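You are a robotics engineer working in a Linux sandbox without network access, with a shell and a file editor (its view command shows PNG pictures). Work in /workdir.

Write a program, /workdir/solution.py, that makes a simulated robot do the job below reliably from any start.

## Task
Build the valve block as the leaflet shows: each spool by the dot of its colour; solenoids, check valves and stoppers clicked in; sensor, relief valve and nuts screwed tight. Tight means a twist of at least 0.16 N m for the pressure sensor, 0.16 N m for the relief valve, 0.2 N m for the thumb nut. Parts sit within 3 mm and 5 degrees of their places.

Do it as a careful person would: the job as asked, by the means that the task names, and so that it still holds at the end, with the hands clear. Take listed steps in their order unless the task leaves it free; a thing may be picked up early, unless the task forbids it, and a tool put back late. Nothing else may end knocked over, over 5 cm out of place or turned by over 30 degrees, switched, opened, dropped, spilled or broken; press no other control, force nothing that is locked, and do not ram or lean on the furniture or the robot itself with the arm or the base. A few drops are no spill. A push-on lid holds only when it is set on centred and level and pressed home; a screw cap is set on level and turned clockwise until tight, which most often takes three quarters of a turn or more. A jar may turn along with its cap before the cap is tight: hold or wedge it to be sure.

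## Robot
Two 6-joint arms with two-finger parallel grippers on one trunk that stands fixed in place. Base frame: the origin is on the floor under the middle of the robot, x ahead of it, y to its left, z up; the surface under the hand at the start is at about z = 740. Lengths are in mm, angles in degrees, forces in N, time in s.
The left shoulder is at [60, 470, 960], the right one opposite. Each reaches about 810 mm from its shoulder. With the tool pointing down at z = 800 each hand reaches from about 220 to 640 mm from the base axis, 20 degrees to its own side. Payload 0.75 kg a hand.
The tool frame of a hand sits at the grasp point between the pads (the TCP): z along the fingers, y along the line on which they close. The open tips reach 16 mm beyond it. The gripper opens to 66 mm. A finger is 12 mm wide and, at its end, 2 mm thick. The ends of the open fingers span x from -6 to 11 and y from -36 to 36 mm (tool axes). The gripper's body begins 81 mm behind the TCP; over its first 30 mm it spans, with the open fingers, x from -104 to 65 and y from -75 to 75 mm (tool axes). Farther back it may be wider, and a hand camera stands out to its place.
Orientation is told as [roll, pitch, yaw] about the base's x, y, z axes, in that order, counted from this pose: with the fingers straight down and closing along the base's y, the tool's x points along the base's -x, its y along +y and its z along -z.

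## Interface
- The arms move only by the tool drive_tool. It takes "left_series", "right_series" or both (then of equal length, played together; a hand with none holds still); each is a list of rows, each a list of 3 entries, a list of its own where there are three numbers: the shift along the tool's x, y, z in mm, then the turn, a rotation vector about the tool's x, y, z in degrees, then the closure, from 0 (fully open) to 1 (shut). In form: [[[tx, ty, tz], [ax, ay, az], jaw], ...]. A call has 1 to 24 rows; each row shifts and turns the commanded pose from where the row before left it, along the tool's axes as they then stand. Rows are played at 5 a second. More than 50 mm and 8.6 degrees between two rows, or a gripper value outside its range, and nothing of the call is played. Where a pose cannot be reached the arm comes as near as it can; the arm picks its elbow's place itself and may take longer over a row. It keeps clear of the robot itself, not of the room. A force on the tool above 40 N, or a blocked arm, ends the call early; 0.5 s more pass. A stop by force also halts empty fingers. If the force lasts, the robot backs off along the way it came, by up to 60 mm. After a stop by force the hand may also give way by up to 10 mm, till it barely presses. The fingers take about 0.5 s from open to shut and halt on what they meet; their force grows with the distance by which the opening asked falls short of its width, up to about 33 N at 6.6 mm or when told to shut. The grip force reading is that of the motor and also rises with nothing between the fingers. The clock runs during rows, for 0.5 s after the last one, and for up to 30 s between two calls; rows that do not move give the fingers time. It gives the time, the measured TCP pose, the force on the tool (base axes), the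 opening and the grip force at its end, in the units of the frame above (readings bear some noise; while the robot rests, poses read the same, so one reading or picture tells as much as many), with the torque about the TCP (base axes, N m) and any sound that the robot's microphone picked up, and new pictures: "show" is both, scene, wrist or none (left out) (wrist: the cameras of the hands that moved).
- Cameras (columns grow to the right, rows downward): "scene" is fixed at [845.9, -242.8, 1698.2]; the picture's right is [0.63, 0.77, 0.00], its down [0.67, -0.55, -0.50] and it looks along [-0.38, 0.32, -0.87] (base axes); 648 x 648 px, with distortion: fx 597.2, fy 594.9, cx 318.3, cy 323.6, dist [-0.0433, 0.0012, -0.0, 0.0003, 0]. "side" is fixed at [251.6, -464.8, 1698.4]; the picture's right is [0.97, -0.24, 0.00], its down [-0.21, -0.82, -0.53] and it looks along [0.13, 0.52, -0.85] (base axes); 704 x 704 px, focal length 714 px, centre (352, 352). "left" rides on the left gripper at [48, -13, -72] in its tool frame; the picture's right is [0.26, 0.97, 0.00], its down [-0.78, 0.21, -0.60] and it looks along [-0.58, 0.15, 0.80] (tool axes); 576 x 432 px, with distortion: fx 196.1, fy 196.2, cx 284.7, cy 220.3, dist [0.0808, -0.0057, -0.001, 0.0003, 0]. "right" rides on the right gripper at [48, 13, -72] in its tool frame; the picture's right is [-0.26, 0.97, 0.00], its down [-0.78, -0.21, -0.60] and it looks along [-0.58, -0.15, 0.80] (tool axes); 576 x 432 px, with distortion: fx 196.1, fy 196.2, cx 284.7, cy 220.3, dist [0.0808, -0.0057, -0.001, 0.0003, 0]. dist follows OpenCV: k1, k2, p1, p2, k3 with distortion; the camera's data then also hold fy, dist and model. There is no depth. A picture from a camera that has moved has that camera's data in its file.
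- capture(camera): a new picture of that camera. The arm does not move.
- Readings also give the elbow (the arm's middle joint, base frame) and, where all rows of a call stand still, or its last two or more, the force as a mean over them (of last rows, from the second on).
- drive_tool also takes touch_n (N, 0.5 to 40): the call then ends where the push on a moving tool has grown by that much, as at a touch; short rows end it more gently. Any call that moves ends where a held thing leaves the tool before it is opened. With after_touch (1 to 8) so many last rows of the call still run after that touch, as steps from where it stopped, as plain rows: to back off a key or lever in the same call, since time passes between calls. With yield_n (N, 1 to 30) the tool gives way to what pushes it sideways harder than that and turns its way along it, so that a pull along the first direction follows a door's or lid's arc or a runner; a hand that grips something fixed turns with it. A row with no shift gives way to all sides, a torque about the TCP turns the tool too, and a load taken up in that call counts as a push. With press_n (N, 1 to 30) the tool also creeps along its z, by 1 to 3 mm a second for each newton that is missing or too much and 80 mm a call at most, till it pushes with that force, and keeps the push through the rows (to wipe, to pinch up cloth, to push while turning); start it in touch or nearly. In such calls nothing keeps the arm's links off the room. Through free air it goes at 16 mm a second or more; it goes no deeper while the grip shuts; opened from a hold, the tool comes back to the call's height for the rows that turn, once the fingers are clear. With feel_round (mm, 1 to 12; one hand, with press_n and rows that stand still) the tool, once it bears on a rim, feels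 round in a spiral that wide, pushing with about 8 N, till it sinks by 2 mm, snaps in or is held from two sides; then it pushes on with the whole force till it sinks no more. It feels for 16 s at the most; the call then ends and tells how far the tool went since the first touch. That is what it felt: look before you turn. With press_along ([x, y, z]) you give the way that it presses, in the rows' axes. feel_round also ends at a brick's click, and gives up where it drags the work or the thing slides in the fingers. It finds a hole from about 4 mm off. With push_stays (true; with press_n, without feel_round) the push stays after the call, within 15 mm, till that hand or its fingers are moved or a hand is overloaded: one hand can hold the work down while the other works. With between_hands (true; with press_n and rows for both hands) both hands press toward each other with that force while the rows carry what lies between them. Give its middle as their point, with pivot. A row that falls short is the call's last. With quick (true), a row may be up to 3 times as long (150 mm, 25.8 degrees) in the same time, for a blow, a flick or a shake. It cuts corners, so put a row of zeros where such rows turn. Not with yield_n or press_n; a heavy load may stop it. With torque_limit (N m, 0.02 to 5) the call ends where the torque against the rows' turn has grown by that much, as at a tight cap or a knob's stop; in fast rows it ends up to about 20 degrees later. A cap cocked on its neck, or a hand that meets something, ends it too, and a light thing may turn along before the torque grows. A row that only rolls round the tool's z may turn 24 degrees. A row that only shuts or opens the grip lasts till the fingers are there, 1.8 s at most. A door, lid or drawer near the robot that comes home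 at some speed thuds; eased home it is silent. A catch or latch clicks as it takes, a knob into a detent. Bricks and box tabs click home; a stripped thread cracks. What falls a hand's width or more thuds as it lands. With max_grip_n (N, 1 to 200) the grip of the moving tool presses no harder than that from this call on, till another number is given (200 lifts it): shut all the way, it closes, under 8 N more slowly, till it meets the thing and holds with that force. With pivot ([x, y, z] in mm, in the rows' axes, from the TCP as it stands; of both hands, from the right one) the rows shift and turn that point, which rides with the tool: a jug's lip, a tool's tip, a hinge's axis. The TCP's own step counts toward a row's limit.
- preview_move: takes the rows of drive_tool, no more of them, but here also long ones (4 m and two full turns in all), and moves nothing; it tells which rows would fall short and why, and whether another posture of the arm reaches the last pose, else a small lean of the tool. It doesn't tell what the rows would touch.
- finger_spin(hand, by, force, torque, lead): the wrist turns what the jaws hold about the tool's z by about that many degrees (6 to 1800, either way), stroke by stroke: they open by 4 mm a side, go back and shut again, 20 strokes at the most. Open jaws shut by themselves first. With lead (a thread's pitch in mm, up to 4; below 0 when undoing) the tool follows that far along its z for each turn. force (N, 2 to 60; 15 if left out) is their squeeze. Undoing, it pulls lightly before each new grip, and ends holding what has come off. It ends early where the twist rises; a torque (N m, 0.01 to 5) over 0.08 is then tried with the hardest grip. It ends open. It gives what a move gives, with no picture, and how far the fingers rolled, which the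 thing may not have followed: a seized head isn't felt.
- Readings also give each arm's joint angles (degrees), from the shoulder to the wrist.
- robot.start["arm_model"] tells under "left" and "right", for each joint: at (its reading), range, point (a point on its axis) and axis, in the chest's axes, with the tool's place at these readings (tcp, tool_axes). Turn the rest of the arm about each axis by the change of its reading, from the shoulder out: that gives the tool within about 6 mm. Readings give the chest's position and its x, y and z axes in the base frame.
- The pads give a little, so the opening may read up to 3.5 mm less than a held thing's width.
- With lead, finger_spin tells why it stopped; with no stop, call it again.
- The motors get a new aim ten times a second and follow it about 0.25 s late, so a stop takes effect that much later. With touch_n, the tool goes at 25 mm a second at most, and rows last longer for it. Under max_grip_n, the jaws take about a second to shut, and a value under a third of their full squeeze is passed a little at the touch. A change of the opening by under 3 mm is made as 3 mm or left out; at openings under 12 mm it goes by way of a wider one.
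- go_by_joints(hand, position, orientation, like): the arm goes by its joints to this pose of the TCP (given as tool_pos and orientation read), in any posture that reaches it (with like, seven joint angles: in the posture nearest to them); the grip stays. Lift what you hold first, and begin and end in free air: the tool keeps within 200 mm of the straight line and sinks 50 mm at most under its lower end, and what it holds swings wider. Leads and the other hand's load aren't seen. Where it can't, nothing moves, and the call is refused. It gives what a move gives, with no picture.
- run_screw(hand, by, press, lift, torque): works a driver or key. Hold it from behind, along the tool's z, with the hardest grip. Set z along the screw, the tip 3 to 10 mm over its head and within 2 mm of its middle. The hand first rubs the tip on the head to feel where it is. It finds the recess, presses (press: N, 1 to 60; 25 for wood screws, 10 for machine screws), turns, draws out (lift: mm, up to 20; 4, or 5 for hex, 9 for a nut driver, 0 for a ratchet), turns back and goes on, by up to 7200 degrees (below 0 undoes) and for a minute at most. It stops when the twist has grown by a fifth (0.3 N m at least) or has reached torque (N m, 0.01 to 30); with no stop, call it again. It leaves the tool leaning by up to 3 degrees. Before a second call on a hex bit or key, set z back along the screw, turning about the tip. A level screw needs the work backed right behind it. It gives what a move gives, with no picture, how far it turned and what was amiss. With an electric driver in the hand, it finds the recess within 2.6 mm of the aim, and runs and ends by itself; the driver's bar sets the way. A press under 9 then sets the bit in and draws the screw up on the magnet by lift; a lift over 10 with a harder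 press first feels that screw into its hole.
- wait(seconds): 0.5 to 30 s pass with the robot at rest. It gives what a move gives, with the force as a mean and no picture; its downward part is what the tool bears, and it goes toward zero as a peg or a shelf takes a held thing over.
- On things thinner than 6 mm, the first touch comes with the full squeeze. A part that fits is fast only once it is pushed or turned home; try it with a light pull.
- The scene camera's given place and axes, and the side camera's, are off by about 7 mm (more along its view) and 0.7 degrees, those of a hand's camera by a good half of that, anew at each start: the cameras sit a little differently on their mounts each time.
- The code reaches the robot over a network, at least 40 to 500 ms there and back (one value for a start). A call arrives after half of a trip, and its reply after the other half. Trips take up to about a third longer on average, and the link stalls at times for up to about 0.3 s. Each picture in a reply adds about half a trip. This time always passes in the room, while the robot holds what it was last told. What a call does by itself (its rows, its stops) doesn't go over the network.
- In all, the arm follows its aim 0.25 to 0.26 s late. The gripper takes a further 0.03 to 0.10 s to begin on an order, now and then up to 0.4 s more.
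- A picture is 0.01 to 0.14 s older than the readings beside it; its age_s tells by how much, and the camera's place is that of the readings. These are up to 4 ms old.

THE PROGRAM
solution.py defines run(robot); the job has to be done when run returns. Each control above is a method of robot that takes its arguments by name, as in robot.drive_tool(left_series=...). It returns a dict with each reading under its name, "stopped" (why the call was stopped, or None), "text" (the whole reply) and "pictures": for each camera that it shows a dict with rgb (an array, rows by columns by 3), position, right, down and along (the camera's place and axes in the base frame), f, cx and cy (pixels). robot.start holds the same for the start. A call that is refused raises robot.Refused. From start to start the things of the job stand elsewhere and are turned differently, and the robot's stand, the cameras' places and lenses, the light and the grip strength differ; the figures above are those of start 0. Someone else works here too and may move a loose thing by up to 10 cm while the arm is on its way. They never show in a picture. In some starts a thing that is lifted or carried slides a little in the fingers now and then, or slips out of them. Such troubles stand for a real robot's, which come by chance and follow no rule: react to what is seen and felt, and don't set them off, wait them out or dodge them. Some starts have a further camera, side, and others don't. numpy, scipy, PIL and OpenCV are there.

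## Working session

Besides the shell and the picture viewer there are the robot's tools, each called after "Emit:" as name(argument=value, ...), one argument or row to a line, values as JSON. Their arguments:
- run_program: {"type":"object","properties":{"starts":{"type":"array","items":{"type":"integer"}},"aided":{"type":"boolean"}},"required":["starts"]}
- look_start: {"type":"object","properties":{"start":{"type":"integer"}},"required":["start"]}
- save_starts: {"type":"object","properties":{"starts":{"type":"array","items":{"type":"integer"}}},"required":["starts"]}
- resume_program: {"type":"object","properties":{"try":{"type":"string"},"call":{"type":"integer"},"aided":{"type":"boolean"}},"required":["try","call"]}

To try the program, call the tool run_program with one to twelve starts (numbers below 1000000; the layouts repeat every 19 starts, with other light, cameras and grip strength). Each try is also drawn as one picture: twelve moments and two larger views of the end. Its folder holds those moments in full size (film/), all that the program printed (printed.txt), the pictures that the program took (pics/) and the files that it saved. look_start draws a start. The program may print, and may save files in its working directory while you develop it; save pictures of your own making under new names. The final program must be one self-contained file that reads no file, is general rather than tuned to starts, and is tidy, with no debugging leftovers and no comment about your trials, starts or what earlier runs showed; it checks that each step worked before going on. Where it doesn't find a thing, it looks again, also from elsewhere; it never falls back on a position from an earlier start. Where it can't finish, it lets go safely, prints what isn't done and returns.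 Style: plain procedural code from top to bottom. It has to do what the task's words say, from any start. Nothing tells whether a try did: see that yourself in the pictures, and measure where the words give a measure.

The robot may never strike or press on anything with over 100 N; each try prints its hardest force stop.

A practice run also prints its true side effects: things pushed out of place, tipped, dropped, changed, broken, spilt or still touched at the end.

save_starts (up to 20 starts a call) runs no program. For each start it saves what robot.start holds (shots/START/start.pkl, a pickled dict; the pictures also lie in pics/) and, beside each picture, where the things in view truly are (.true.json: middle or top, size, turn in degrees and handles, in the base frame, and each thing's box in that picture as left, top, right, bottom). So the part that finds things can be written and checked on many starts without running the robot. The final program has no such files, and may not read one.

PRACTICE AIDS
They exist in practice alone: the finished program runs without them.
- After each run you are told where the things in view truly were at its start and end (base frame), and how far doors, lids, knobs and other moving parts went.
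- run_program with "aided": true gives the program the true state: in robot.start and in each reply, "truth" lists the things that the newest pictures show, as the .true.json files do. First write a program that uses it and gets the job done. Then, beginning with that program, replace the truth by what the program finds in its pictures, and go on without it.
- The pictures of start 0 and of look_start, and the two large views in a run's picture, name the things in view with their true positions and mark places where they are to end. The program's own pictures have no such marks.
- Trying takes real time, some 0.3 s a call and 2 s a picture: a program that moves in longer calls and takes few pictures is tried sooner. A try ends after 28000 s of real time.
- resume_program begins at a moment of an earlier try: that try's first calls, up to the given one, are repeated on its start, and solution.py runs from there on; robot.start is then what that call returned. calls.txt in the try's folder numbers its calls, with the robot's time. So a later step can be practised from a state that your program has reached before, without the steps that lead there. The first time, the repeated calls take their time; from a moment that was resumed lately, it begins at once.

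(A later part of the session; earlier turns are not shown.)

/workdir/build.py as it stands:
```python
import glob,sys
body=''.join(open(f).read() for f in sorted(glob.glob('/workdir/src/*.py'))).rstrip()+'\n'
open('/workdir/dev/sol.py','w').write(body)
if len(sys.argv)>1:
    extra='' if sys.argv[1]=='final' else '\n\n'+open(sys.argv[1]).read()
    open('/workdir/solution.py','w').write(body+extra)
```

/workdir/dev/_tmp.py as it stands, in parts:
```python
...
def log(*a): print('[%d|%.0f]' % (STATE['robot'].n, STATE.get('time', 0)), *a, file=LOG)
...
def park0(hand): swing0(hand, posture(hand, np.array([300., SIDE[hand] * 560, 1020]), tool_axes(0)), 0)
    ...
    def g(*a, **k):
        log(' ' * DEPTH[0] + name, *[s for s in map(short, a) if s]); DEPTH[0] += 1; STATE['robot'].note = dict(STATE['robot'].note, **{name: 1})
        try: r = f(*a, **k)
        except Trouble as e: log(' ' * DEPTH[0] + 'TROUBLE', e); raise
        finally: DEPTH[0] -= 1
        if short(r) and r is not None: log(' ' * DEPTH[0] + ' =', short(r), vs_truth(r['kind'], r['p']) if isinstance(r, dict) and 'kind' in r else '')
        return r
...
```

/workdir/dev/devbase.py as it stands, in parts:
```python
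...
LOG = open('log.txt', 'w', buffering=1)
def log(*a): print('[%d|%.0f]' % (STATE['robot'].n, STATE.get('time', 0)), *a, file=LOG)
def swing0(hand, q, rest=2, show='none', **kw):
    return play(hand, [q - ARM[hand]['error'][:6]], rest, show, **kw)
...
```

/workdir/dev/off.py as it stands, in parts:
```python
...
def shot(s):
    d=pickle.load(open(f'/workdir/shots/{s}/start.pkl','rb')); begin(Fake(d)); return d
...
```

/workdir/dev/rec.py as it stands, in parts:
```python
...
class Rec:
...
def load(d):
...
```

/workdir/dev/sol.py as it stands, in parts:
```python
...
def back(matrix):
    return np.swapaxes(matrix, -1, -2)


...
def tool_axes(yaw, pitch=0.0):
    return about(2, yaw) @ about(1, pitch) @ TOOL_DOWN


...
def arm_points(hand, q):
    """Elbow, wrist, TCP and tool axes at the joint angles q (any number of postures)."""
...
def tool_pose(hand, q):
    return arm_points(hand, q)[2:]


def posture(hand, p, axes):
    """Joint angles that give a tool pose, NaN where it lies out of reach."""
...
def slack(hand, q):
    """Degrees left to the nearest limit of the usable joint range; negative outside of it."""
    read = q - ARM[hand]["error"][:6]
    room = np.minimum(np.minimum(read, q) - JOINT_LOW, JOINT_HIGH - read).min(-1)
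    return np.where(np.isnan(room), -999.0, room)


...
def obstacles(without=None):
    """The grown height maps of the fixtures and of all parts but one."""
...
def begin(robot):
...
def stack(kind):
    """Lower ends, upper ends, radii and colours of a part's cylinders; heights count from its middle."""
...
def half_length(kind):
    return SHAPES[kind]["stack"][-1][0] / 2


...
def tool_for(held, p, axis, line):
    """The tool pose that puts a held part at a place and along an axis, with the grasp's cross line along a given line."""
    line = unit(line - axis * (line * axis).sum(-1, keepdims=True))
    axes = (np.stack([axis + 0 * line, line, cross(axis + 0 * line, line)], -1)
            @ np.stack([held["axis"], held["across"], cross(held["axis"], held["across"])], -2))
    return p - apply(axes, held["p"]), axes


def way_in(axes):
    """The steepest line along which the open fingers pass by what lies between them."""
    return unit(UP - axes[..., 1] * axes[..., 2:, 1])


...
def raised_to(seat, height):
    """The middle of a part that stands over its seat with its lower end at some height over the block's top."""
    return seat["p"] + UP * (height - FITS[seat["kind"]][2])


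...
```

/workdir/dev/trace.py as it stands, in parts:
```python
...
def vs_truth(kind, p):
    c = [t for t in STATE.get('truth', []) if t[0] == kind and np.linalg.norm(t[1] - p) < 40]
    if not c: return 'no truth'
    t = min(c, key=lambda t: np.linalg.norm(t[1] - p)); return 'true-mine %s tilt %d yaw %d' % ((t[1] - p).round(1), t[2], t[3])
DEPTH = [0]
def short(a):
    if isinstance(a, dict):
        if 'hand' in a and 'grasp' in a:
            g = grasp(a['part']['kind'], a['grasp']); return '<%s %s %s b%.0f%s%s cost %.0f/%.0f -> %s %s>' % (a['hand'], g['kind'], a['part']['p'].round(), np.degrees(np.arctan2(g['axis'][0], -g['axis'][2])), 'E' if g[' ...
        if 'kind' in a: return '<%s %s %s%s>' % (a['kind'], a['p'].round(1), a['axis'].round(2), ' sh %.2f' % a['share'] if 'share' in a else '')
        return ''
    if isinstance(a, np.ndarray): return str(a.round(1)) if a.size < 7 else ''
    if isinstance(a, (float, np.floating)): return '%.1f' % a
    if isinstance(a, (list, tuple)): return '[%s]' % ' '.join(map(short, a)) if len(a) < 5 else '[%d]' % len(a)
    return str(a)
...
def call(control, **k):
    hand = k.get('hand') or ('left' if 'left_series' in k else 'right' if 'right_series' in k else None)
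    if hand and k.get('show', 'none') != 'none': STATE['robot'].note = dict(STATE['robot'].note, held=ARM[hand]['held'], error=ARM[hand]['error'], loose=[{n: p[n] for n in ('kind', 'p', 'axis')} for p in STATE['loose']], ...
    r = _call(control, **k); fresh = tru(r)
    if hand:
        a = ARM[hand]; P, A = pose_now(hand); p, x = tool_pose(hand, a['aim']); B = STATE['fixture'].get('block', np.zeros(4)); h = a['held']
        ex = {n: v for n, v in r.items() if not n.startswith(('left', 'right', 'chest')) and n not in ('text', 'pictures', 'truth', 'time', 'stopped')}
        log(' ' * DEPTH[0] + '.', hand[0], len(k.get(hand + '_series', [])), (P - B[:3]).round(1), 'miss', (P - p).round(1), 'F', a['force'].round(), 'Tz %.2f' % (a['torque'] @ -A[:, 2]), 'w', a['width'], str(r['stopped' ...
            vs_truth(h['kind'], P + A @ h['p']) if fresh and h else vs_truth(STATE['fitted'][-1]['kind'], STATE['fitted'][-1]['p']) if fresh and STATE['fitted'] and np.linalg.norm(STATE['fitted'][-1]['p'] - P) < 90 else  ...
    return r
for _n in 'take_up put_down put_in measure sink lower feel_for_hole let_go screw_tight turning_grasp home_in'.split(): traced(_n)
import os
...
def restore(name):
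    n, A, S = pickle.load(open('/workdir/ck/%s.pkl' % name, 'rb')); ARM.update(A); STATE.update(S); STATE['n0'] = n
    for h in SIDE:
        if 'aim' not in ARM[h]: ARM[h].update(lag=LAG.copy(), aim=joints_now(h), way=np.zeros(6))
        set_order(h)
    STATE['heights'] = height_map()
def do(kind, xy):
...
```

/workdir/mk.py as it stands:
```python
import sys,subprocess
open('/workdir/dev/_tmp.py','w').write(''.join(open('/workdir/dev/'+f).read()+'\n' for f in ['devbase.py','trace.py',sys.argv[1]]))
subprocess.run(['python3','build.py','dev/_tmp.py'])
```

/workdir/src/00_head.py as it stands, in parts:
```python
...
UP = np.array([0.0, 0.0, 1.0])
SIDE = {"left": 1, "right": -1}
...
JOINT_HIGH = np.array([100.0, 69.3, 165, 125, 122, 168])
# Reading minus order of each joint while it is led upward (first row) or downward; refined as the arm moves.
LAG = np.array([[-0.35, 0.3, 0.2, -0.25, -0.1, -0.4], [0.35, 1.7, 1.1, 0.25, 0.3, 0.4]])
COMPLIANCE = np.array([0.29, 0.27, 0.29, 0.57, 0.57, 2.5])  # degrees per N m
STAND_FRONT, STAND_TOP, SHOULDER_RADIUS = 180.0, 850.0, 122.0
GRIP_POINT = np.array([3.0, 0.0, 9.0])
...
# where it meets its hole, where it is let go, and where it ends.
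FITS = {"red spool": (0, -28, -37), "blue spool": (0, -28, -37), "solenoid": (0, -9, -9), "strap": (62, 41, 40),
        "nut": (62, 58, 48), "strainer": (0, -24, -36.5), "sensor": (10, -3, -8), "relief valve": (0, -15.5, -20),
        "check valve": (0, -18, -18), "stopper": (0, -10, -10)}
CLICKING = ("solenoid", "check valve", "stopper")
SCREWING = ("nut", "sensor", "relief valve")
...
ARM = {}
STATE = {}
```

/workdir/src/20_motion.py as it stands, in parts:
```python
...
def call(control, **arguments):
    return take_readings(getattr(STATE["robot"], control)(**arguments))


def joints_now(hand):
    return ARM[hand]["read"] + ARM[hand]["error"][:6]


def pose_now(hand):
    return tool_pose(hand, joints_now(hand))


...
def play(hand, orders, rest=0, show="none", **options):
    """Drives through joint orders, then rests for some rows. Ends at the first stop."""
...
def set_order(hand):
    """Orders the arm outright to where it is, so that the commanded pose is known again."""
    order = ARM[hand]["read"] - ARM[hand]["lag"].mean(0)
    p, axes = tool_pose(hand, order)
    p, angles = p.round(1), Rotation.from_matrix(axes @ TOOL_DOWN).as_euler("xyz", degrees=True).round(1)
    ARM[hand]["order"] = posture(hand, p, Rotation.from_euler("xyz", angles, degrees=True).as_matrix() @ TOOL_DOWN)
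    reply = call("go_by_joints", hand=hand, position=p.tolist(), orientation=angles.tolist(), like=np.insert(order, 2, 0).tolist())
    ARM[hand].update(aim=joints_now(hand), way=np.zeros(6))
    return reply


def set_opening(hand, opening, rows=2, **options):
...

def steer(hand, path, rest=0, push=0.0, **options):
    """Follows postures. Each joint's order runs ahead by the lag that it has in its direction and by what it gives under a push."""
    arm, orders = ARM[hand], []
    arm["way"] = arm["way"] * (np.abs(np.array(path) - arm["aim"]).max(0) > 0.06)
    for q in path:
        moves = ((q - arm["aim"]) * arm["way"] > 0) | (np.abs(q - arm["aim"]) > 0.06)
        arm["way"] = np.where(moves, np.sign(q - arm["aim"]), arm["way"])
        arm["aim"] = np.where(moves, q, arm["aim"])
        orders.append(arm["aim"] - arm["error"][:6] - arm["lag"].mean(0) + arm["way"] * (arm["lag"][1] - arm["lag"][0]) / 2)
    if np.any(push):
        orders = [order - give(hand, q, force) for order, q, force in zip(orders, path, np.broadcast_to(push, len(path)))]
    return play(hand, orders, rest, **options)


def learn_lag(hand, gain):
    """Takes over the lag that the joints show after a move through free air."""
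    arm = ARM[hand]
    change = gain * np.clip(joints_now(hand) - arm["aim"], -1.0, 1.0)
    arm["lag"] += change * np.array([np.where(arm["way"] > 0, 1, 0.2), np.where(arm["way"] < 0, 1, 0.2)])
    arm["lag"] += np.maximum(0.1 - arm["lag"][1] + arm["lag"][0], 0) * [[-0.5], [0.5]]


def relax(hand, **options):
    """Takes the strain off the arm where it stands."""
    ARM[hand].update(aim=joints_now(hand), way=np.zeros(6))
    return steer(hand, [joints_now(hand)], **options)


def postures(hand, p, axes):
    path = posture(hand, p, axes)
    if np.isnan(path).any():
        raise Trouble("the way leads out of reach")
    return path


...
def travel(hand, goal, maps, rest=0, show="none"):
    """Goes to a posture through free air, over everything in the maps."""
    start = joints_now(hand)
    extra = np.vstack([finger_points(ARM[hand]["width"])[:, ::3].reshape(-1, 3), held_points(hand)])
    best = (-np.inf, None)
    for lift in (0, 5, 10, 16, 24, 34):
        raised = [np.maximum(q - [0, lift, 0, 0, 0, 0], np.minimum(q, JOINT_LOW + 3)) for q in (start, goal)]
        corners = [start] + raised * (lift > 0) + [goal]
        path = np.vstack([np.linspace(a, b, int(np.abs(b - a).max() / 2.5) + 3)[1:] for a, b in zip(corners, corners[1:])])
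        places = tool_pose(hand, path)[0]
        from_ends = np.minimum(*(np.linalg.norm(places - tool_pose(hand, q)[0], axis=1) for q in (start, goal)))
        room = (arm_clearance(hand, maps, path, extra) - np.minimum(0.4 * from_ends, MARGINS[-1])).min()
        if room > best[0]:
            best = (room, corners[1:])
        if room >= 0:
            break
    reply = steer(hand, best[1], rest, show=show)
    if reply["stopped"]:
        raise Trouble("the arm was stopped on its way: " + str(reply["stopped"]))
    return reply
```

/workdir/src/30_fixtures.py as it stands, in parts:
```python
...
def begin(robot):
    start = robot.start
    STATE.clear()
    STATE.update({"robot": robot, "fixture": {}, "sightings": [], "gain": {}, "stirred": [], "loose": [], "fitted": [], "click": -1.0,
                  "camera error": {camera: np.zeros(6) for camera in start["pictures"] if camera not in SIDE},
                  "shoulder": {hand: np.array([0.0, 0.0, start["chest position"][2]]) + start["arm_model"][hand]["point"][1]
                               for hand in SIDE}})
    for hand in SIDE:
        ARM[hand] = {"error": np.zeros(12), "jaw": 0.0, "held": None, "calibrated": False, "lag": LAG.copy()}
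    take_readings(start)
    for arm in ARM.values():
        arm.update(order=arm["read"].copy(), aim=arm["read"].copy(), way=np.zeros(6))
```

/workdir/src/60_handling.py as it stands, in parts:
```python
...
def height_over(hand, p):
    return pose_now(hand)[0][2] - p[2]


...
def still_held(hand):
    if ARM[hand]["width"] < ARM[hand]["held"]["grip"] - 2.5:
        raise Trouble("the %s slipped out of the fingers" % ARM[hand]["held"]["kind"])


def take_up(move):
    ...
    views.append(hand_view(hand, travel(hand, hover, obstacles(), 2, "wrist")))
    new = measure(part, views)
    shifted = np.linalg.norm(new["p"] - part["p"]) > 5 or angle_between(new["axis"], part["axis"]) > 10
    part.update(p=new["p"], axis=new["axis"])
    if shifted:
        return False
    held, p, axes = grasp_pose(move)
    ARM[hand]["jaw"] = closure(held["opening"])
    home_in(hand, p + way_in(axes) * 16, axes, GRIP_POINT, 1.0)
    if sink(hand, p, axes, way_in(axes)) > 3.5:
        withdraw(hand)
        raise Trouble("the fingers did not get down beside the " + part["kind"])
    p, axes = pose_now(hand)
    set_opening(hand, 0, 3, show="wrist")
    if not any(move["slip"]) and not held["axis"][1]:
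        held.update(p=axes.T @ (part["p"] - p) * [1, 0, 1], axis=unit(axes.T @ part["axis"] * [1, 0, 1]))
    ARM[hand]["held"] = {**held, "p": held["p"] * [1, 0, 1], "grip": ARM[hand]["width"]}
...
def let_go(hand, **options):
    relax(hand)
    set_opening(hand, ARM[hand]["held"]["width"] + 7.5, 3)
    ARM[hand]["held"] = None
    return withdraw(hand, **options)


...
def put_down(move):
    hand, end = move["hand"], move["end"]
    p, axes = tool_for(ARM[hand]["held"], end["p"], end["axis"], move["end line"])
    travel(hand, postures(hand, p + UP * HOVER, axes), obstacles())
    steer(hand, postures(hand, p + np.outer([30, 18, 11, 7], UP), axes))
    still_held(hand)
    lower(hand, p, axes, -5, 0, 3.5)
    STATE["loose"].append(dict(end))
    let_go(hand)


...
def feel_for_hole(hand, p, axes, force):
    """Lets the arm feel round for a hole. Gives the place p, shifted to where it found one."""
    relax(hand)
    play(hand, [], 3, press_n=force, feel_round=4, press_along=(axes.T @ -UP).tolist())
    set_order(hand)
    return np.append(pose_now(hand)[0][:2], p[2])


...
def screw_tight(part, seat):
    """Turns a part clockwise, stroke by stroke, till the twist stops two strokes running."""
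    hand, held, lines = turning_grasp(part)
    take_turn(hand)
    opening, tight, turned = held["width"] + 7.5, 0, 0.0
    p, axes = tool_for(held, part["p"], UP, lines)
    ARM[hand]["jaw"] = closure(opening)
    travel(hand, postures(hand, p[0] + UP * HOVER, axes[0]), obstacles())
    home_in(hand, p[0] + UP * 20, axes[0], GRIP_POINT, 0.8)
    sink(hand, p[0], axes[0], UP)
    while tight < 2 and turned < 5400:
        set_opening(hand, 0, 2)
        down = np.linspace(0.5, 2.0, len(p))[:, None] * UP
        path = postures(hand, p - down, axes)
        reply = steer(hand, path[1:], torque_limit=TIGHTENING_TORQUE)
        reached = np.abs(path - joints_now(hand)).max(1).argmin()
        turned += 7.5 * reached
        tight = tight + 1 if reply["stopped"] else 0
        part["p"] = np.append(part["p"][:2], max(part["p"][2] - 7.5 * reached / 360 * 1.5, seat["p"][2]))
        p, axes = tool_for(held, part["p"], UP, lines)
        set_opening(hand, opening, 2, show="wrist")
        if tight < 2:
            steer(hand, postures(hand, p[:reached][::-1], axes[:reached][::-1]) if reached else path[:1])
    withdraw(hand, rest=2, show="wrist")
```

```bash
cd /workdir && cat > dev/e8.py <<'E'
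def experiment():
    R = STATE['robot']; rng = np.random.default_rng(int(abs(ARM['left']['read'][0]) * 10)); out = []
    for h in SIDE: set_order(h)
    for h in SIDE: park0(h)
    for h in SIDE:
        set_order(h); n = 0
        while n < 11:
            p = rng.uniform([280, -100, 920], [680, 520, 960]) * [1, SIDE[h], 1]; ax = tool_axes(rng.uniform(-180, 180), rng.uniform(-50, 50))
            q = posture(h, p, ax)
            if not slack(h, q) > 8 or p[0] > 560 and abs(p[1]) < 450 or abs(q[5] - ARM[h]['read'][5]) > 120 or q[4] < 20: continue
            if tool_pose(h, np.linspace(ARM[h]['read'], q, 20))[0][:, 2].min() < 900: continue
            n += 1
            def go(os):
                b = ARM[h]['order'].copy(); r0 = ARM[h]['read'].copy(); r = play(h, os); out.append((h, n, b, np.array(os), ARM[h]['order'].copy(), r0, ARM[h]['read'].copy(), r['stopped']))
            go([q])
            d = rng.choice([-1, 1], 6) * rng.uniform(1.5, 2.5, 6)
            go([q + d * s for s in (.4, .7, .9, 1)]); q = q + d
            for k in range(2): d = np.sign(d) * rng.uniform(0.0, 0.5, 6); q = q + d; go([q])
            d = -np.sign(d) * rng.uniform(0.3, 2.5, 6); go([q + d * .7, q + d]); q = q + d
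            d = np.sign(d) * rng.uniform(0.0, 0.5, 6); q = q + d; go([q])
        park0(h)
    pickle.dump(out, open('fine.pkl', 'wb'))
E
python3 mk.py e8.py
```

```text
(no output)
```

Emit:
run_program(
  starts=[0,1,2,3,4,5],
)

```text
start 0: the program ran to its end; ended at 200 s after 140 calls; force stops 0; side effects: none; picture: runs/019_start0/film.png
truly, at the start (base frame, mm): red spool middle [460.0, 346.0, 768.0], turned -90.0 degrees; blue spool middle [609.0, 486.0, 764.0], turned -44.0 degrees; red spool middle [485.0, 253.0, 764.0], turned -166.0 degrees; blue spool middle [460.0, 404.0, 768.0], turned -90.0 degrees; oil strainer middle [553.0, 138.0, 763.0], turned -94.0 degrees; retaining strap middle [320.0, 100.0, 758.0], turned -90.0 degrees; shift solenoid middle [675.0, 340.0, 754.0], turned -20.0 degrees; shift solenoid middle [277.0, 328.0, 754.0], turned 5.0 degrees; shift solenoid middle [353.0, 258.0, 754.0], turned 97.0 degrees; shift solenoid middle [597.0, 97.0, 754.0], turned -82.0 degrees; check valve middle [363.0, -65.0, 748.0], turned -12.0 degrees; port stopper middle [542.0, 52.0, 751.0], turned -148.0 degrees; thumb nut middle [305.0, -83.0, 753.0], turned -144.0 degrees; check valve middle [357.0, -234.0, 748.0], turned -83.0 degrees; port stopper middle [344.0, -133.0, 751.0], turned -49.0 degrees; thumb nut middle [351.0, -300.0, 753.0], turned -10.0 degrees
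truly, at the end (base frame, mm): red spool middle [460.0, 346.0, 768.0], turned -90.0 degrees; blue spool middle [609.0, 486.0, 764.0], turned -44.0 degrees; red spool middle [485.0, 253.0, 764.0], turned -166.0 degrees; blue spool middle [460.0, 404.0, 768.0], turned -90.0 degrees; oil strainer middle [553.0, 138.0, 763.0], turned -94.0 degrees; retaining strap middle [320.0, 100.0, 758.0], turned -90.0 degrees; shift solenoid middle [675.0, 340.0, 754.0], turned -20.0 degrees; shift solenoid middle [277.0, 328.0, 754.0], turned 5.0 degrees; shift solenoid middle [353.0, 258.0, 754.0], turned 97.0 degrees; shift solenoid middle [597.0, 97.0, 754.0], turned -82.0 degrees; check valve middle [363.0, -65.0, 748.0], turned -12.0 degrees; port stopper middle [542.0, 52.0, 751.0], turned -148.0 degrees; thumb nut middle [305.0, -83.0, 753.0], turned -144.0 degrees; check valve middle [357.0, -234.0, 748.0], turned -83.0 degrees; port stopper middle [344.0, -133.0, 751.0], turned -49.0 degrees; thumb nut middle [351.0, -300.0, 753.0], turned -10.0 degrees

start 1: the simulator could not run this start; take another

start 2: the simulator could not run this start; take another

start 3: the program ran to its end; ended at 228 s after 140 calls; force stops 0; side effects: none; picture: runs/019_start3/film.png
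truly, at the start (base frame, mm): red spool middle [356.0, 313.0, 764.0], turned -62.0 degrees; blue spool middle [485.0, 544.0, 764.0], turned -15.0 degrees; red spool middle [304.0, 273.0, 764.0], turned 112.0 degrees; blue spool middle [428.0, 545.0, 764.0], turned -6.0 degrees; oil strainer middle [612.0, 284.0, 763.0], turned 47.0 degrees; retaining strap middle [370.0, 150.0, 758.0], turned -90.0 degrees; shift solenoid middle [441.0, 631.0, 754.0], turned 91.0 degrees; shift solenoid middle [633.0, 129.0, 754.0], turned -51.0 degrees; shift solenoid middle [427.0, 315.0, 757.0], turned 104.0 degrees; shift solenoid middle [450.0, 456.0, 754.0], turned 140.0 degrees; check valve middle [462.0, -15.0, 748.0], turned 104.0 degrees; port stopper middle [578.0, 32.0, 751.0], turned -22.0 degrees; thumb nut middle [444.0, -57.0, 753.0], turned -19.0 degrees; check valve middle [375.0, -122.0, 748.0], turned -54.0 degrees; port stopper middle [634.0, 26.0, 751.0], turned -88.0 degrees; thumb nut middle [555.0, -210.0, 769.0], turned -164.0 degrees
truly, at the end (base frame, mm): red spool middle [356.0, 313.0, 764.0], turned -62.0 degrees; blue spool middle [485.0, 544.0, 764.0], turned -15.0 degrees; red spool middle [304.0, 273.0, 764.0], turned 112.0 degrees; blue spool middle [428.0, 545.0, 764.0], turned -6.0 degrees; oil strainer middle [612.0, 284.0, 763.0], turned 47.0 degrees; retaining strap middle [370.0, 150.0, 758.0], turned -90.0 degrees; shift solenoid middle [441.0, 631.0, 754.0], turned 91.0 degrees; shift solenoid middle [633.0, 129.0, 754.0], turned -51.0 degrees; shift solenoid middle [427.0, 315.0, 757.0], turned 104.0 degrees; shift solenoid middle [450.0, 456.0, 754.0], turned 140.0 degrees; check valve middle [462.0, -15.0, 748.0], turned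 104.0 degrees; port stopper middle [578.0, 32.0, 751.0], turned -22.0 degrees; thumb nut middle [444.0, -57.0, 753.0], turned -19.0 degrees; check valve middle [375.0, -122.0, 748.0], turned -54.0 degrees; port stopper middle [634.0, 26.0, 751.0], turned -88.0 degrees; thumb nut middle [555.0, -210.0, 769.0], turned -164.0 degrees

start 4: the program ran to its end; ended at 206 s after 140 calls; force stops 0; side effects: none; picture: runs/019_start4/film.png
truly, at the start (base frame, mm): red spool middle [272.0, 103.0, 764.0], turned -126.0 degrees; blue spool middle [424.0, 271.0, 764.0], turned 86.0 degrees; red spool middle [346.0, 5.0, 764.0], turned -130.0 degrees; blue spool middle [203.0, 75.0, 764.0], turned -33.0 degrees; oil strainer middle [559.0, -85.0, 763.0], turned -75.0 degrees; retaining strap middle [270.0, -150.0, 758.0], turned -90.0 degrees; shift solenoid middle [293.0, 239.0, 754.0], turned -166.0 degrees; shift solenoid middle [523.0, 78.0, 754.0], turned -124.0 degrees; shift solenoid middle [533.0, 165.0, 754.0], turned 161.0 degrees; shift solenoid middle [519.0, -33.0, 754.0], turned -70.0 degrees; check valve middle [369.0, -412.0, 748.0], turned 75.0 degrees; port stopper middle [641.0, -456.0, 751.0], turned -108.0 degrees; thumb nut middle [504.0, -291.0, 753.0], turned -134.0 degrees; check valve middle [374.0, -476.0, 748.0], turned 86.0 degrees; port stopper middle [292.0, -391.0, 751.0], turned -116.0 degrees; thumb nut middle [428.0, -491.0, 769.0], turned -41.0 degrees
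truly, at the end (base frame, mm): red spool middle [272.0, 103.0, 764.0], turned -126.0 degrees; blue spool middle [424.0, 271.0, 764.0], turned 86.0 degrees; red spool middle [346.0, 5.0, 764.0], turned -130.0 degrees; blue spool middle [203.0, 75.0, 764.0], turned -33.0 degrees; oil strainer middle [559.0, -85.0, 763.0], turned -75.0 degrees; retaining strap middle [270.0, -150.0, 758.0], turned -90.0 degrees; shift solenoid middle [293.0, 239.0, 754.0], turned -166.0 degrees; shift solenoid middle [523.0, 78.0, 754.0], turned -124.0 degrees; shift solenoid middle [533.0, 165.0, 754.0], turned 161.0 degrees; shift solenoid middle [519.0, -33.0, 754.0], turned -70.0 degrees; check valve middle [369.0, -412.0, 748.0], turned 75.0 degrees; port stopper middle [641.0, -456.0, 751.0], turned -108.0 degrees; thumb nut middle [504.0, -291.0, 753.0], turned -134.0 degrees; check valve middle [374.0, -476.0, 748.0], turned 86.0 degrees; port stopper middle [292.0, -391.0, 751.0], turned -116.0 degrees; thumb nut middle [428.0, -491.0, 769.0], turned -41.0 degrees

start 5: the simulator could not run this start; take another
```

```bash
ls /workdir/runs | tail -6
```

```text
019_start0
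019_start1
019_start2
019_start3
019_start4
019_start5
```

```bash
cd /workdir && for s in 1 2 5; do ls -la runs/019_start$s | head -8; tail -2 runs/019_start$s/log.txt | cut -c1-160; done; ps aux --sort=-%cpu | head -5 | cut -c1-200
```

```text
total 272
drwxr-xr-x  5 agent agent   4096 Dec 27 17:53 .
drwxr-xr-x 41 agent agent   4096 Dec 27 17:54 ..
drwxr-xr-x  2 agent agent   4096 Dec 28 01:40 .link
-rw-r--r--  1 agent agent 146198 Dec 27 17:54 log.pkl
-rw-r--r--  1 agent agent   6203 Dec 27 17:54 log.txt
drwxr-xr-x  2 agent agent   4096 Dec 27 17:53 my
drwxr-xr-x  2 agent agent   4096 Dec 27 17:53 pics
[64|89] . l 2 [424.6 350.6 900.5] miss [ 124.  -207.  -114.1] F [ 1. -1.  1.] Tz 0.01 w 65.9   
[65|90] . l 1 [422.4 351.1 898. ] miss [ 121.8 -206.6 -116.6] F [ 1. -1.  0.] Tz 0.03 w 65.9   
total 236
drwxr-xr-x  5 agent agent   4096 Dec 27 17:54 .
drwxr-xr-x 41 agent agent   4096 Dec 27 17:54 ..
drwxr-xr-x  2 agent agent   4096 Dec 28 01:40 .link
-rw-r--r--  1 agent agent 109432 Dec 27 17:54 log.pkl
-rw-r--r--  1 agent agent   4502 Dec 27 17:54 log.txt
drwxr-xr-x  2 agent agent   4096 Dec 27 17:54 my
drwxr-xr-x  2 agent agent   4096 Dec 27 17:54 pics
[46|75] . l 2 [441.  222.6 893.8] miss [ 140.1 -335.2 -121.2] F [ 2. -1. -0.] Tz 0.01 w 66.0   
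[47|76] . l 1 [441.6 228.2 892.7] miss [ 140.7 -329.6 -122.2] F [ 1. -3. -1.] Tz 0.03 w 66.0   
total 316
drwxr-xr-x  5 agent agent   4096 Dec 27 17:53 .
drwxr-xr-x 41 agent agent   4096 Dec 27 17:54 ..
drwxr-xr-x  2 agent agent   4096 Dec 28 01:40 .link
-rw-r--r--  1 agent agent 189800 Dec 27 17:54 log.pkl
-rw-r--r--  1 agent agent   8170 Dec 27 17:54 log.txt
drwxr-xr-x  2 agent agent   4096 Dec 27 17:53 my
drwxr-xr-x  2 agent agent   4096 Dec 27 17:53 pics
[84|125] . r 2 [273.7  75.5 894.2] miss [ -25.   635.7 -120.4] F [-0. -1.  0.] Tz 0.01 w 65.9   
[85|126] . r 1 [272.4  77.2 894.6] miss [ -26.2  637.4 -120.1] F [ 1.  0. -0.] Tz 0.08 w 65.9   
USER       PID %CPU %MEM    VSZ   RSS TTY      STAT START   TIME COMMAND
root         1  0.3  0.3  66312 13500 ?        S<Ll Dec27   2:12 /process_api --firecracker-init --addr 0.0.0.0:2024 --max-ws-buffer-size 32768 --block-local-connections --log-vsock-port 5002 --contro
root      4297  0.1  0.0      0     0 ?        I    01:40   0:00 [kdamond.0]
root      4229  0.0  0.0      0     0 ?        I    01:40   0:00 [kworker/1:1-events]
```

```bash
cd /workdir && python3 - <<'E'
s=open('dev/devbase.py').read()
s=s[:s.index("def swing0")]+'''def watchdog(wall=4500):
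    import threading, os, faulthandler
    def watch():
        t0, n, cpu = time.time(), -1, 0
        while True:
            time.sleep(2)
            m = getattr(STATE.get('robot'), 'n', 0)
            if m != n: n, cpu = m, time.process_time()
            if time.process_time() - cpu > 100 or time.time() - t0 > wall:
                print('WATCHDOG', file=LOG); faulthandler.dump_traceback(LOG); os._exit(1)
    threading.Thread(target=watch, daemon=True).start()
real_run = globals().get('run')
def run(robot):
    watchdog()
    try:
        if 'experiment' in globals(): begin(Rec(robot)); experiment()
        else: real_run(Rec(robot))
    except Exception: traceback.print_exc(); traceback.print_exc(file=LOG)
    print('cpu %.0f' % time.process_time(), file=LOG)
'''
open('dev/devbase.py','w').write(s)
E
cat > t34.py <<'E'
import sys; sys.path.insert(0,'dev')
from off import *
shot(0)
def grav(h,q):
    e,w,p,ax=arm_points(h,q[:,None]+np.vstack([np.zeros(6),np.eye(6)*.01]))
    z=np.stack([e[...,2],w[...,2],ax[...,2,2]*100,ax[...,2,0]*100],-1)
    return (z[:,1:]-z[:,:1])/np.radians(.01)/1000
R=[]
for s in (0,3,4):
    D=pickle.load(open(f'runs/019_start{s}/fine.pkl','rb'))
    for k,(h,n,b,os_,o,r0,r,st) in enumerate(D): R.append((s,SIDE[h],k%6,b,o,r0,r,grav(h,r[None])[0]))
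S,H,K,B,O,R0,Q,G=(np.array(c) for c in zip(*R))
W=np.sign(O-B); grp=S*2+(H>0)
for j in range(6):
    ok=(K==1); y=(Q-O)[ok,j]; w=W[ok,j]; g=G[ok,j]; one=(grp[ok,None]==np.unique(grp))*1.
    for nm,X in (('const',np.c_[w*0+1,w]),('grav',np.c_[w*0+1,w,g]),('grav*w',np.c_[g,w,w*np.abs(g@[1,2,1,0])]),('arm',np.c_[g,one,one*w[:,None]])):
        c=np.linalg.lstsq(X,y,rcond=1e-4)[0]; print(j,nm,ok.sum(),'rms %.2f'%((y-X@c).std()),c)
    for k in (2,3,5):
        ok=K==k; a=np.abs(O-B)[ok,j]; m=((Q-R0)*W)[ok,j]; print('   step',k,'resid mean %.2f sd %.2f'%((m-a).mean(),(m-a).std()),end='')
    ok=K==4; a=np.abs(O-B)[ok,j]; m=((Q-R0)*W)[ok,j]; mv=m>.15; print('  rev lost %.2f sd %.2f'%((a-m)[mv].mean(),(a-m)[mv].std()))
E
python3 t34.py
```

```text
0 const 66 rms 0.11 [ 0.   -0.32]
0 grav 66 rms 0.11 [ 0.   -0.32  0.    0.    0.    0.  ]
0 grav*w 66 rms 0.11 [ 0.    0.    0.    0.   -0.32  0.  ]
0 arm 66 rms 0.08 [ 0.    0.   -0.    0.   -0.02 -0.04 -0.03  0.02 -0.03 -0.01 -0.28 -0.23 -0.23 -0.38 -0.41 -0.39]
   step 2 resid mean 0.00 sd 0.11   step 3 resid mean 0.01 sd 0.12   step 5 resid mean -0.03 sd 0.13  rev lost 0.57 sd 0.16
1 const 66 rms 0.34 [ 0.96 -0.64]
1 grav 66 rms 0.19 [ 0.61 -0.64 -3.91  0.43 -2.25  0.11]
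1 grav*w 66 rms 0.13 [-0.97 -2.01 -2.03  0.15 -0.15 -0.5 ]
1 arm 66 rms 0.16 [-4.15  0.64 -2.06 -0.04  0.76  0.66  0.66  0.66  0.66  0.66 -0.67 -0.6  -0.58 -0.75 -0.53 -0.75]
   step 2 resid mean 0.02 sd 0.14   step 3 resid mean 0.00 sd 0.14   step 5 resid mean -0.08 sd 0.16  rev lost 1.19 sd 0.35
2 const 66 rms 0.28 [ 0.57 -0.43]
2 grav 66 rms 0.27 [-0.47 -0.41 -0.   -3.81 -0.45 -0.25]
2 grav*w 66 rms 0.27 [ 0.   -2.09 -0.3  -0.25 -0.37 -0.09]
2 arm 66 rms 0.24 [ 0.   -3.72 -0.82 -0.27 -0.48 -0.4  -0.39 -0.49 -0.51 -0.42 -0.31 -0.41 -0.42 -0.25 -0.5  -0.56]
   step 2 resid mean 0.03 sd 0.16   step 3 resid mean -0.00 sd 0.20   step 5 resid mean 0.01 sd 0.22  rev lost 0.79 sd 0.34
3 const 66 rms 0.19 [-0.08 -0.18]
3 grav 66 rms 0.14 [-0.06 -0.18  0.    0.   -4.79  0.53]
3 grav*w 66 rms 0.14 [ 0.    0.   -5.06  0.59 -0.13 -1.62]
3 arm 66 rms 0.13 [ 0.   -0.   -4.65  0.39  0.   -0.12 -0.02 -0.12 -0.05 -0.03 -0.14 -0.22 -0.21 -0.18 -0.18 -0.13]
   step 2 resid mean 0.04 sd 0.18   step 3 resid mean -0.01 sd 0.22   step 5 resid mean 0.02 sd 0.22  rev lost 0.27 sd 0.23
4 const 66 rms 0.25 [-0.04 -0.15]
4 grav 66 rms 0.22 [-0.05 -0.15  0.    0.   -3.45  1.09]
4 grav*w 66 rms 0.22 [ 0.    0.   -3.54  1.03 -0.19  2.24]
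4 arm 66 rms 0.19 [ 0.    0.   -4.54  0.61  0.05 -0.09 -0.07  0.02  0.   -0.16 -0.14 -0.08 -0.22 -0.07 -0.05 -0.37]
   step 2 resid mean 0.06 sd 0.21   step 3 resid mean -0.00 sd 0.23   step 5 resid mean 0.04 sd 0.23  rev lost 0.21 sd 0.27
5 const 66 rms 0.18 [ 0.   -0.29]
5 grav 66 rms 0.18 [ 0.   -0.29  0.    0.    0.   -0.8 ]
5 grav*w 66 rms 0.18 [ 0.   -0.    0.   -0.83 -0.29  0.  ]
5 arm 66 rms 0.14 [ 0.   -0.    0.   -1.43 -0.07 -0.04 -0.    0.08  0.06 -0.03 -0.26 -0.2  -0.41 -0.2  -0.41 -0.3 ]
   step 2 resid mean 0.02 sd 0.20   step 3 resid mean 0.01 sd 0.23   step 5 resid mean 0.03 sd 0.24  rev lost 0.55 sd 0.27
```

```bash
cd /workdir && cat > ed.py <<'E'
def sub(f,a,b):
    f='/workdir/'+f; s=open(f).read(); assert a in s,(f,a); open(f,'w').write(s.replace(a,b,1))
def fn(f,name,new):
    """replaces a top-level function"""
    import re
    f='/workdir/'+f; s=open(f).read(); m=re.search(r'^def %s\(.*?(?=^\S|\Z)'%name,s.replace('\ndef %s('%name,'\ndef %s('%name),re.S|re.M)
    i=s.index('def %s('%name); m=re.search(r'\n\n\n(?=\S)',s[i:]); j=i+m.start() if m else len(s.rstrip())
    open(f,'w').write(s[:i]+new.strip('\n')+s[j:] if new.strip() else s[:i]+s[j:].lstrip('\n'))
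E
python3 - <<'E'
from ed import *
sub('src/00_head.py','''# Reading minus order of each joint while it is led upward (first row) or downward; refined as the arm moves.
LAG = np.array([[-0.35, 0.3, 0.2, -0.25, -0.1, -0.4], [0.35, 1.7, 1.1, 0.25, 0.3, 0.4]])
''','''# Degrees by which each joint sags for each metre of lever of the elbow, the wrist and the hand, and by which friction holds it back.
SAG = np.array([[0, 0, 0], [0.97, 2.01, 0.2], [0, 2.09, 0.03], [0, 0, 0.5], [0, 0, 0.35], [0, 0, 0]]) * [1, 1, 5]
FRICTION = np.array([0.32, 0.15, 0.41, 0.18, 0.15, 0.29])
SAG_FRICTION = np.array([0, 0.48, 0, 0, 0, 0])
''')
sub('src/00_head.py','SAG = np.array([[0, 0, 0], [0.97, 2.01, 0.2], [0, 2.09, 0.03], [0, 0, 0.5], [0, 0, 0.35], [0, 0, 0]]) * [1, 1, 5]','SAG = np.array([[0, 0, 0], [0.97, 2.01, 1.0], [0, 2.09, 0.15], [0, 0, 2.5], [0, 0, 1.75], [0, 0, 0]])')
sub('src/00_head.py','"solenoid": (0, -9, -9)','"solenoid": (11, -9, -9)')
M='src/20_motion.py'
sub(M,'order = ARM[hand]["read"] - ARM[hand]["lag"].mean(0)','order = ARM[hand]["read"] - sag(hand, joints_now(hand))')
sub(M,'''    reply = call("go_by_joints", hand=hand, position=p.tolist(), orientation=angles.tolist(), like=np.insert(order, 2, 0).tolist())
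    ARM[hand].update(aim=joints_now(hand), way=np.zeros(6))
    return reply''','''    try:
        call("go_by_joints", hand=hand, position=p.tolist(), orientation=angles.tolist(), like=np.insert(order, 2, 0).tolist())
    except STATE["robot"].Refused:
        ARM[hand]["order"] = before
    ARM[hand].update(aim=joints_now(hand), way=np.zeros(6))''')
sub(M,'order = ARM[hand]["read"] - sag(','before, order = ARM[hand]["order"], ARM[hand]["read"] - sag(')
fn(M,'give','''
def levers(hand, q):
    """Metres by which the elbow, the wrist and the hand's end (over the wrist) sink for a turn of each joint by one radian."""
    elbow, wrist, p, _ = (a[..., 2] for a in arm_points(hand, q + np.vstack([np.zeros(6), np.eye(6) * 0.01])))
    heights = np.stack([elbow, wrist, p - wrist], 1)
    return (heights[0] - heights[1:]) / np.radians(0.01) / 1000


def sag(hand, q, push=0.0):
    """How far the joints stand from their orders under the arm's weight, while the fingertips push down with so many newtons."""
    lever = levers(hand, q)
    return (SAG * lever).sum(1) - COMPLIANCE * push * (lever @ [0, 1, 1.045])
''')
fn(M,'steer','''
def steer(hand, path, rest=0, push=0.0, **options):
    """Follows postures. Each joint's order makes up for its sag and runs ahead by what friction holds it back."""
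    arm, orders = ARM[hand], []
    arm["way"] = arm["way"] * (np.abs(np.array(path) - arm["aim"]).max(0) > 0.06)
    for q, force in zip(path, np.broadcast_to(push, len(path))):
        moves = ((q - arm["aim"]) * arm["way"] > 0) | (np.abs(q - arm["aim"]) > 0.06)
        arm["way"] = np.where(moves, np.sign(q - arm["aim"]), arm["way"])
        arm["aim"] = np.where(moves, q, arm["aim"])
        friction = arm["friction"] + SAG_FRICTION * np.abs(sag(hand, q))
        orders.append(arm["aim"] - arm["error"][:6] - sag(hand, q, force) + arm["way"] * friction - arm["trim"])
    return play(hand, orders, rest, **options)
''')
fn(M,'learn_lag','')
fn(M,'relax','''
def relax(hand, **options):
    """Takes the strain off the arm where it stands."""
    ARM[hand].update(aim=joints_now(hand), way=np.zeros(6), trim=np.zeros(6))
    return steer(hand, [joints_now(hand)], **options)
''')
fn(M,'home_in','''
def home_in(hand, p, axes, point, tolerance, **options):
    """Comes down to a tool pose with every joint under way, up to three times, till a point of the tool hits its place."""
    arm, heights = ARM[hand], np.array([16.0, 8.5, 3.5, 1.0, 0.0])
    path = postures(hand, p + UP * heights[:, None], axes)
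    way = np.where(path[-1] - path[-3] < -1e-3, -1.0, 1.0)
    path -= way * np.maximum([0.7, 0.7, 0.7, 1.2, 1.2, 1.2] - (path[-1] - path[0]) * way, 0) * heights[:, None] / heights[0]
    for attempt, gain in enumerate((0.9, 0.6, 0.0)):
        reply = steer(hand, path[[2, 0, 0, 1, 2, 3, 4] if attempt else [0, 0, 1, 2, 3, 4]], **options)
        now, off = pose_now(hand), np.clip(joints_now(hand) - arm["aim"], -0.8, 0.8)
        if attempt == 0:
            arm["friction"] = np.clip(arm["friction"] - 0.1 * off * way, FRICTION - 0.15, FRICTION + 0.2)
        if np.linalg.norm((now[0] + now[1] @ point - p - axes @ point) * [1, 1, 0.3]) < tolerance * (1 + 0.3 * attempt):
            break
        arm["trim"] = arm["trim"] + gain * off
    return reply
''')
sub(M,'''    start = joints_now(hand)
    extra =''','''    start, ARM[hand]["trim"] = joints_now(hand), np.zeros(6)
    extra =''')
sub('src/30_fixtures.py','"lag": LAG.copy()}','"friction": FRICTION.copy(), "trim": np.zeros(6)}')
H='src/60_handling.py'
fn(H,'lower','''
def lower(hand, p, axes, goal, push=0.0, step=3.0):
    """Leads the tool straight down to a height over p, with a push that grows on the way. Gives the height reached."""
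    height = max(height_over(hand, p), goal)
    count = max(int((height - goal) / step) + 1, 3 if push else 1)
    share = np.arange(1, count + 1) / count
    steer(hand, postures(hand, p + np.outer(height + share * (goal - height), UP), axes), push=push * share)
    return height_over(hand, p)
''')
fn(H,'put_in','''
def lead_in(hand, kind, p, axes):
    """Leads the held part from over its hole down to where it is let go. Tells whether it got there."""
    (meets, release, _), began = FITS[kind], STATE["time"]
    for depth in sorted({max(meets - 5, release), max(min(meets - 5, -5), release)}, reverse=True):
        if lower(hand, p, axes, depth - 1) > depth + 2 and lower(hand, p, axes, depth - 1, 5) > depth + 2 and STATE["click"] <= began:
            p = feel_for_hole(hand, p, axes, 10)
            if height_over(hand, p) > depth + 2.5 and STATE["click"] <= began:
                return False
    if kind in CLICKING:
        for push in (8, 18, 24, 30):
            if STATE["click"] <= began:
                lower(hand, p, axes, max(release - 2, height_over(hand, p) - (14 if push < 10 else 4)), push, 4)
        return STATE["click"] > began
    for push in (0, 4, 8):
        if height_over(hand, p) > release + 1.5:
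            lower(hand, p, axes, max(release - 0.5, height_over(hand, p) - 14), push, 5)
    return height_over(hand, p) < release + 4


def put_in(move):
    """Brings the held part over its seat and leads it in."""
    hand, seat, held = move["hand"], move["end"], ARM[move["hand"]]["held"]
    kind, meets = seat["kind"], FITS[seat["kind"]][0]
    p, axes = tool_for(held, raised_to(seat, 0), seat["axis"], move["end line"])
    travel(hand, postures(hand, p + UP * (meets + 26), axes), obstacles(), 1, "wrist")
    still_held(hand)
    tip = held["p"] - held["axis"] * half_length(kind) * (kind != "strap")
    home_in(hand, p + UP * (meets + 5), axes, tip, 0.9)
    good = lead_in(hand, kind, p, axes)
    STATE["fitted"].append({**seat, "p": raised_to(seat, max(height_over(hand, p), FITS[kind][2])) if kind in SCREWING else seat["p"]})
    let_go(hand, rest=1, show="wrist")
    return good
''')
sub(H,'lower(hand, p, axes, -5, 0, 3.5)','lower(hand, p, axes, -3)')
sub(H,'home_in(hand, p + way_in(axes) * 16, axes, GRIP_POINT, 1.0)','home_in(hand, p + way_in(axes) * 17, axes, GRIP_POINT, 1.8)')
T='dev/trace.py'
sub(T,"if 'aim' not in ARM[h]: ARM[h].update(lag=LAG.copy(), aim=joints_now(h), way=np.zeros(6))","ARM[h].update(friction=FRICTION.copy(), trim=np.zeros(6), aim=joints_now(h), way=np.zeros(6))")
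sub(T,"('text', 'pictures', 'truth', 'time', 'stopped')","('text', 'pictures', 'truth', 'time', 'stopped', 'stops so far')")
sub(T,"(P - B[:3]).round(1), 'miss', (P - p).round(1), 'F', a['force'].round(), 'Tz %.2f' % (a['torque'] @ -A[:, 2]), 'w', a['width'], str(r['stopped'])[:90]","f1(P - B[:3]), 'm', f1(P - p), 'F', f0(a['force']), 'T%.2f' % (a['torque'] @ -A[:, 2]), 'w%.1f' % a['width'], str(r['stopped'])[17:70]")
sub(T,"return 'true-mine %s tilt %d yaw %d' % ((t[1] - p).round(1), t[2], t[3])","return 'e %s t%d y%d' % (f1(t[1] - p), t[2], t[3])\ndef f1(a): return ','.join('%.1f' % x for x in a)\ndef f0(a): return ','.join('%.0f' % x for x in a)")
sub(T,"sink lower feel_for_hole let_go screw_tight turning_grasp home_in","feel_for_hole lead_in screw_tight turning_grasp")
sub(T,"return str(a.round(1)) if a.size < 7 else ''","return f1(a) if a.size < 7 else ''")
open('dev/e9.py','w').write('''def experiment():
    restore('s8')
    for p in STATE['loose']:
        if p['kind'] == 'relief valve': p['axis'] = UP
    for kind, xy in (('nut', [(22, -96)]), ('strainer', [(-28, 90)]), ('sensor', [(-28, 90)]), ('check valve', [(-28, -54)]), ('stopper', [(-28, -18)])):
        try: do(kind, xy)
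        except Trouble as e: log('FAILED', kind, e)
''')
sub(H,'turned < 5400','turned < 3600')
E
python3 - <<'E'
import sys; sys.path.insert(0,'/workdir/dev')
import subprocess; subprocess.run('python3 mk.py e9.py',shell=True,cwd='/workdir')
from off import *
shot(0); r=[]
for s in (0,3,4):
    D=pickle.load(open(f'/workdir/runs/019_start{s}/fine.pkl','rb'))
    for k,(h,n,b,os_,o,r0,q,st) in enumerate(D):
        if k%6==1: g=sag(h,q); r.append(q-o-g+np.sign(o-b)*(FRICTION+SAG_FRICTION*np.abs(g)))
print(np.mean(r,0),np.std(r,0))
q=posture('left',np.array([450,100,850.]),tool_axes(0)); print(sag('left',q,10)-sag('left',q), tool_pose('left',q-(sag('left',q,10)-sag('left',q)))[0])
E
```

```text
[ 0.    0.   -0.   -0.06 -0.04  0.  ] [0.11 0.13 0.27 0.14 0.23 0.18]
[ 0.   -1.45 -0.83  0.    0.    0.  ] [444.74 104.99 832.38]
```

```bash
cd /workdir && tail -2 runs/018_start0/calls.txt
```

```text
329 638.3 s drive_tool
330 640.6 s drive_tool
```

Emit:
resume_program(
  try="018_start0",
  call=330,
  aided=true,
)

```text
start 0: the program ran to its end; ended at 1309 s after 279 calls; force stops 1, the hardest at 43 N; side effects: none; picture: runs/020_start0/film.png
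truly, at the start (base frame, mm): red spool middle [460.0, 346.0, 768.0], turned -90.0 degrees; blue spool middle [609.0, 486.0, 764.0], turned -44.0 degrees; red spool middle [485.0, 253.0, 764.0], turned -166.0 degrees; blue spool middle [460.0, 404.0, 768.0], turned -90.0 degrees; oil strainer middle [553.0, 138.0, 763.0], turned -94.0 degrees; retaining strap middle [320.0, 100.0, 758.0], turned -90.0 degrees; shift solenoid middle [675.0, 340.0, 754.0], turned -20.0 degrees; shift solenoid middle [277.0, 328.0, 754.0], turned 5.0 degrees; shift solenoid middle [353.0, 258.0, 754.0], turned 97.0 degrees; shift solenoid middle [597.0, 97.0, 754.0], turned -82.0 degrees; check valve middle [363.0, -65.0, 748.0], turned -12.0 degrees; port stopper middle [542.0, 52.0, 751.0], turned -148.0 degrees; thumb nut middle [305.0, -83.0, 753.0], turned -144.0 degrees; check valve middle [357.0, -234.0, 748.0], turned -83.0 degrees; port stopper middle [344.0, -133.0, 751.0], turned -49.0 degrees; thumb nut middle [351.0, -300.0, 753.0], turned -10.0 degrees
truly, at the end (base frame, mm): red spool middle [467.0, 78.0, 784.0], turned -112.0 degrees; blue spool middle [467.0, 34.0, 784.0], turned -86.0 degrees; red spool middle [467.0, 166.0, 784.0], turned 155.0 degrees; blue spool middle [467.0, 122.0, 784.0], turned -112.0 degrees; oil strainer middle [417.0, 190.0, 784.0], turned 132.0 degrees; retaining strap middle [467.0, 100.0, 840.0], turned -90.0 degrees; shift solenoid middle [665.0, 320.0, 754.0], turned -101.0 degrees; shift solenoid middle [467.0, 78.0, 820.0], turned -151.0 degrees; shift solenoid middle [467.0, 166.0, 820.0], turned 95.0 degrees; shift solenoid middle [467.0, 34.0, 820.0], turned 46.0 degrees; check valve middle [417.0, 46.0, 794.0], turned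 -164.0 degrees; port stopper middle [542.0, 52.0, 751.0], turned -148.0 degrees; thumb nut middle [467.0, 4.0, 857.0], turned -141.0 degrees; check valve middle [357.0, -234.0, 748.0], turned -83.0 degrees; port stopper middle [417.0, 82.0, 798.0], turned 3.0 degrees; thumb nut middle [351.0, -300.0, 753.0], turned -10.0 degrees
```

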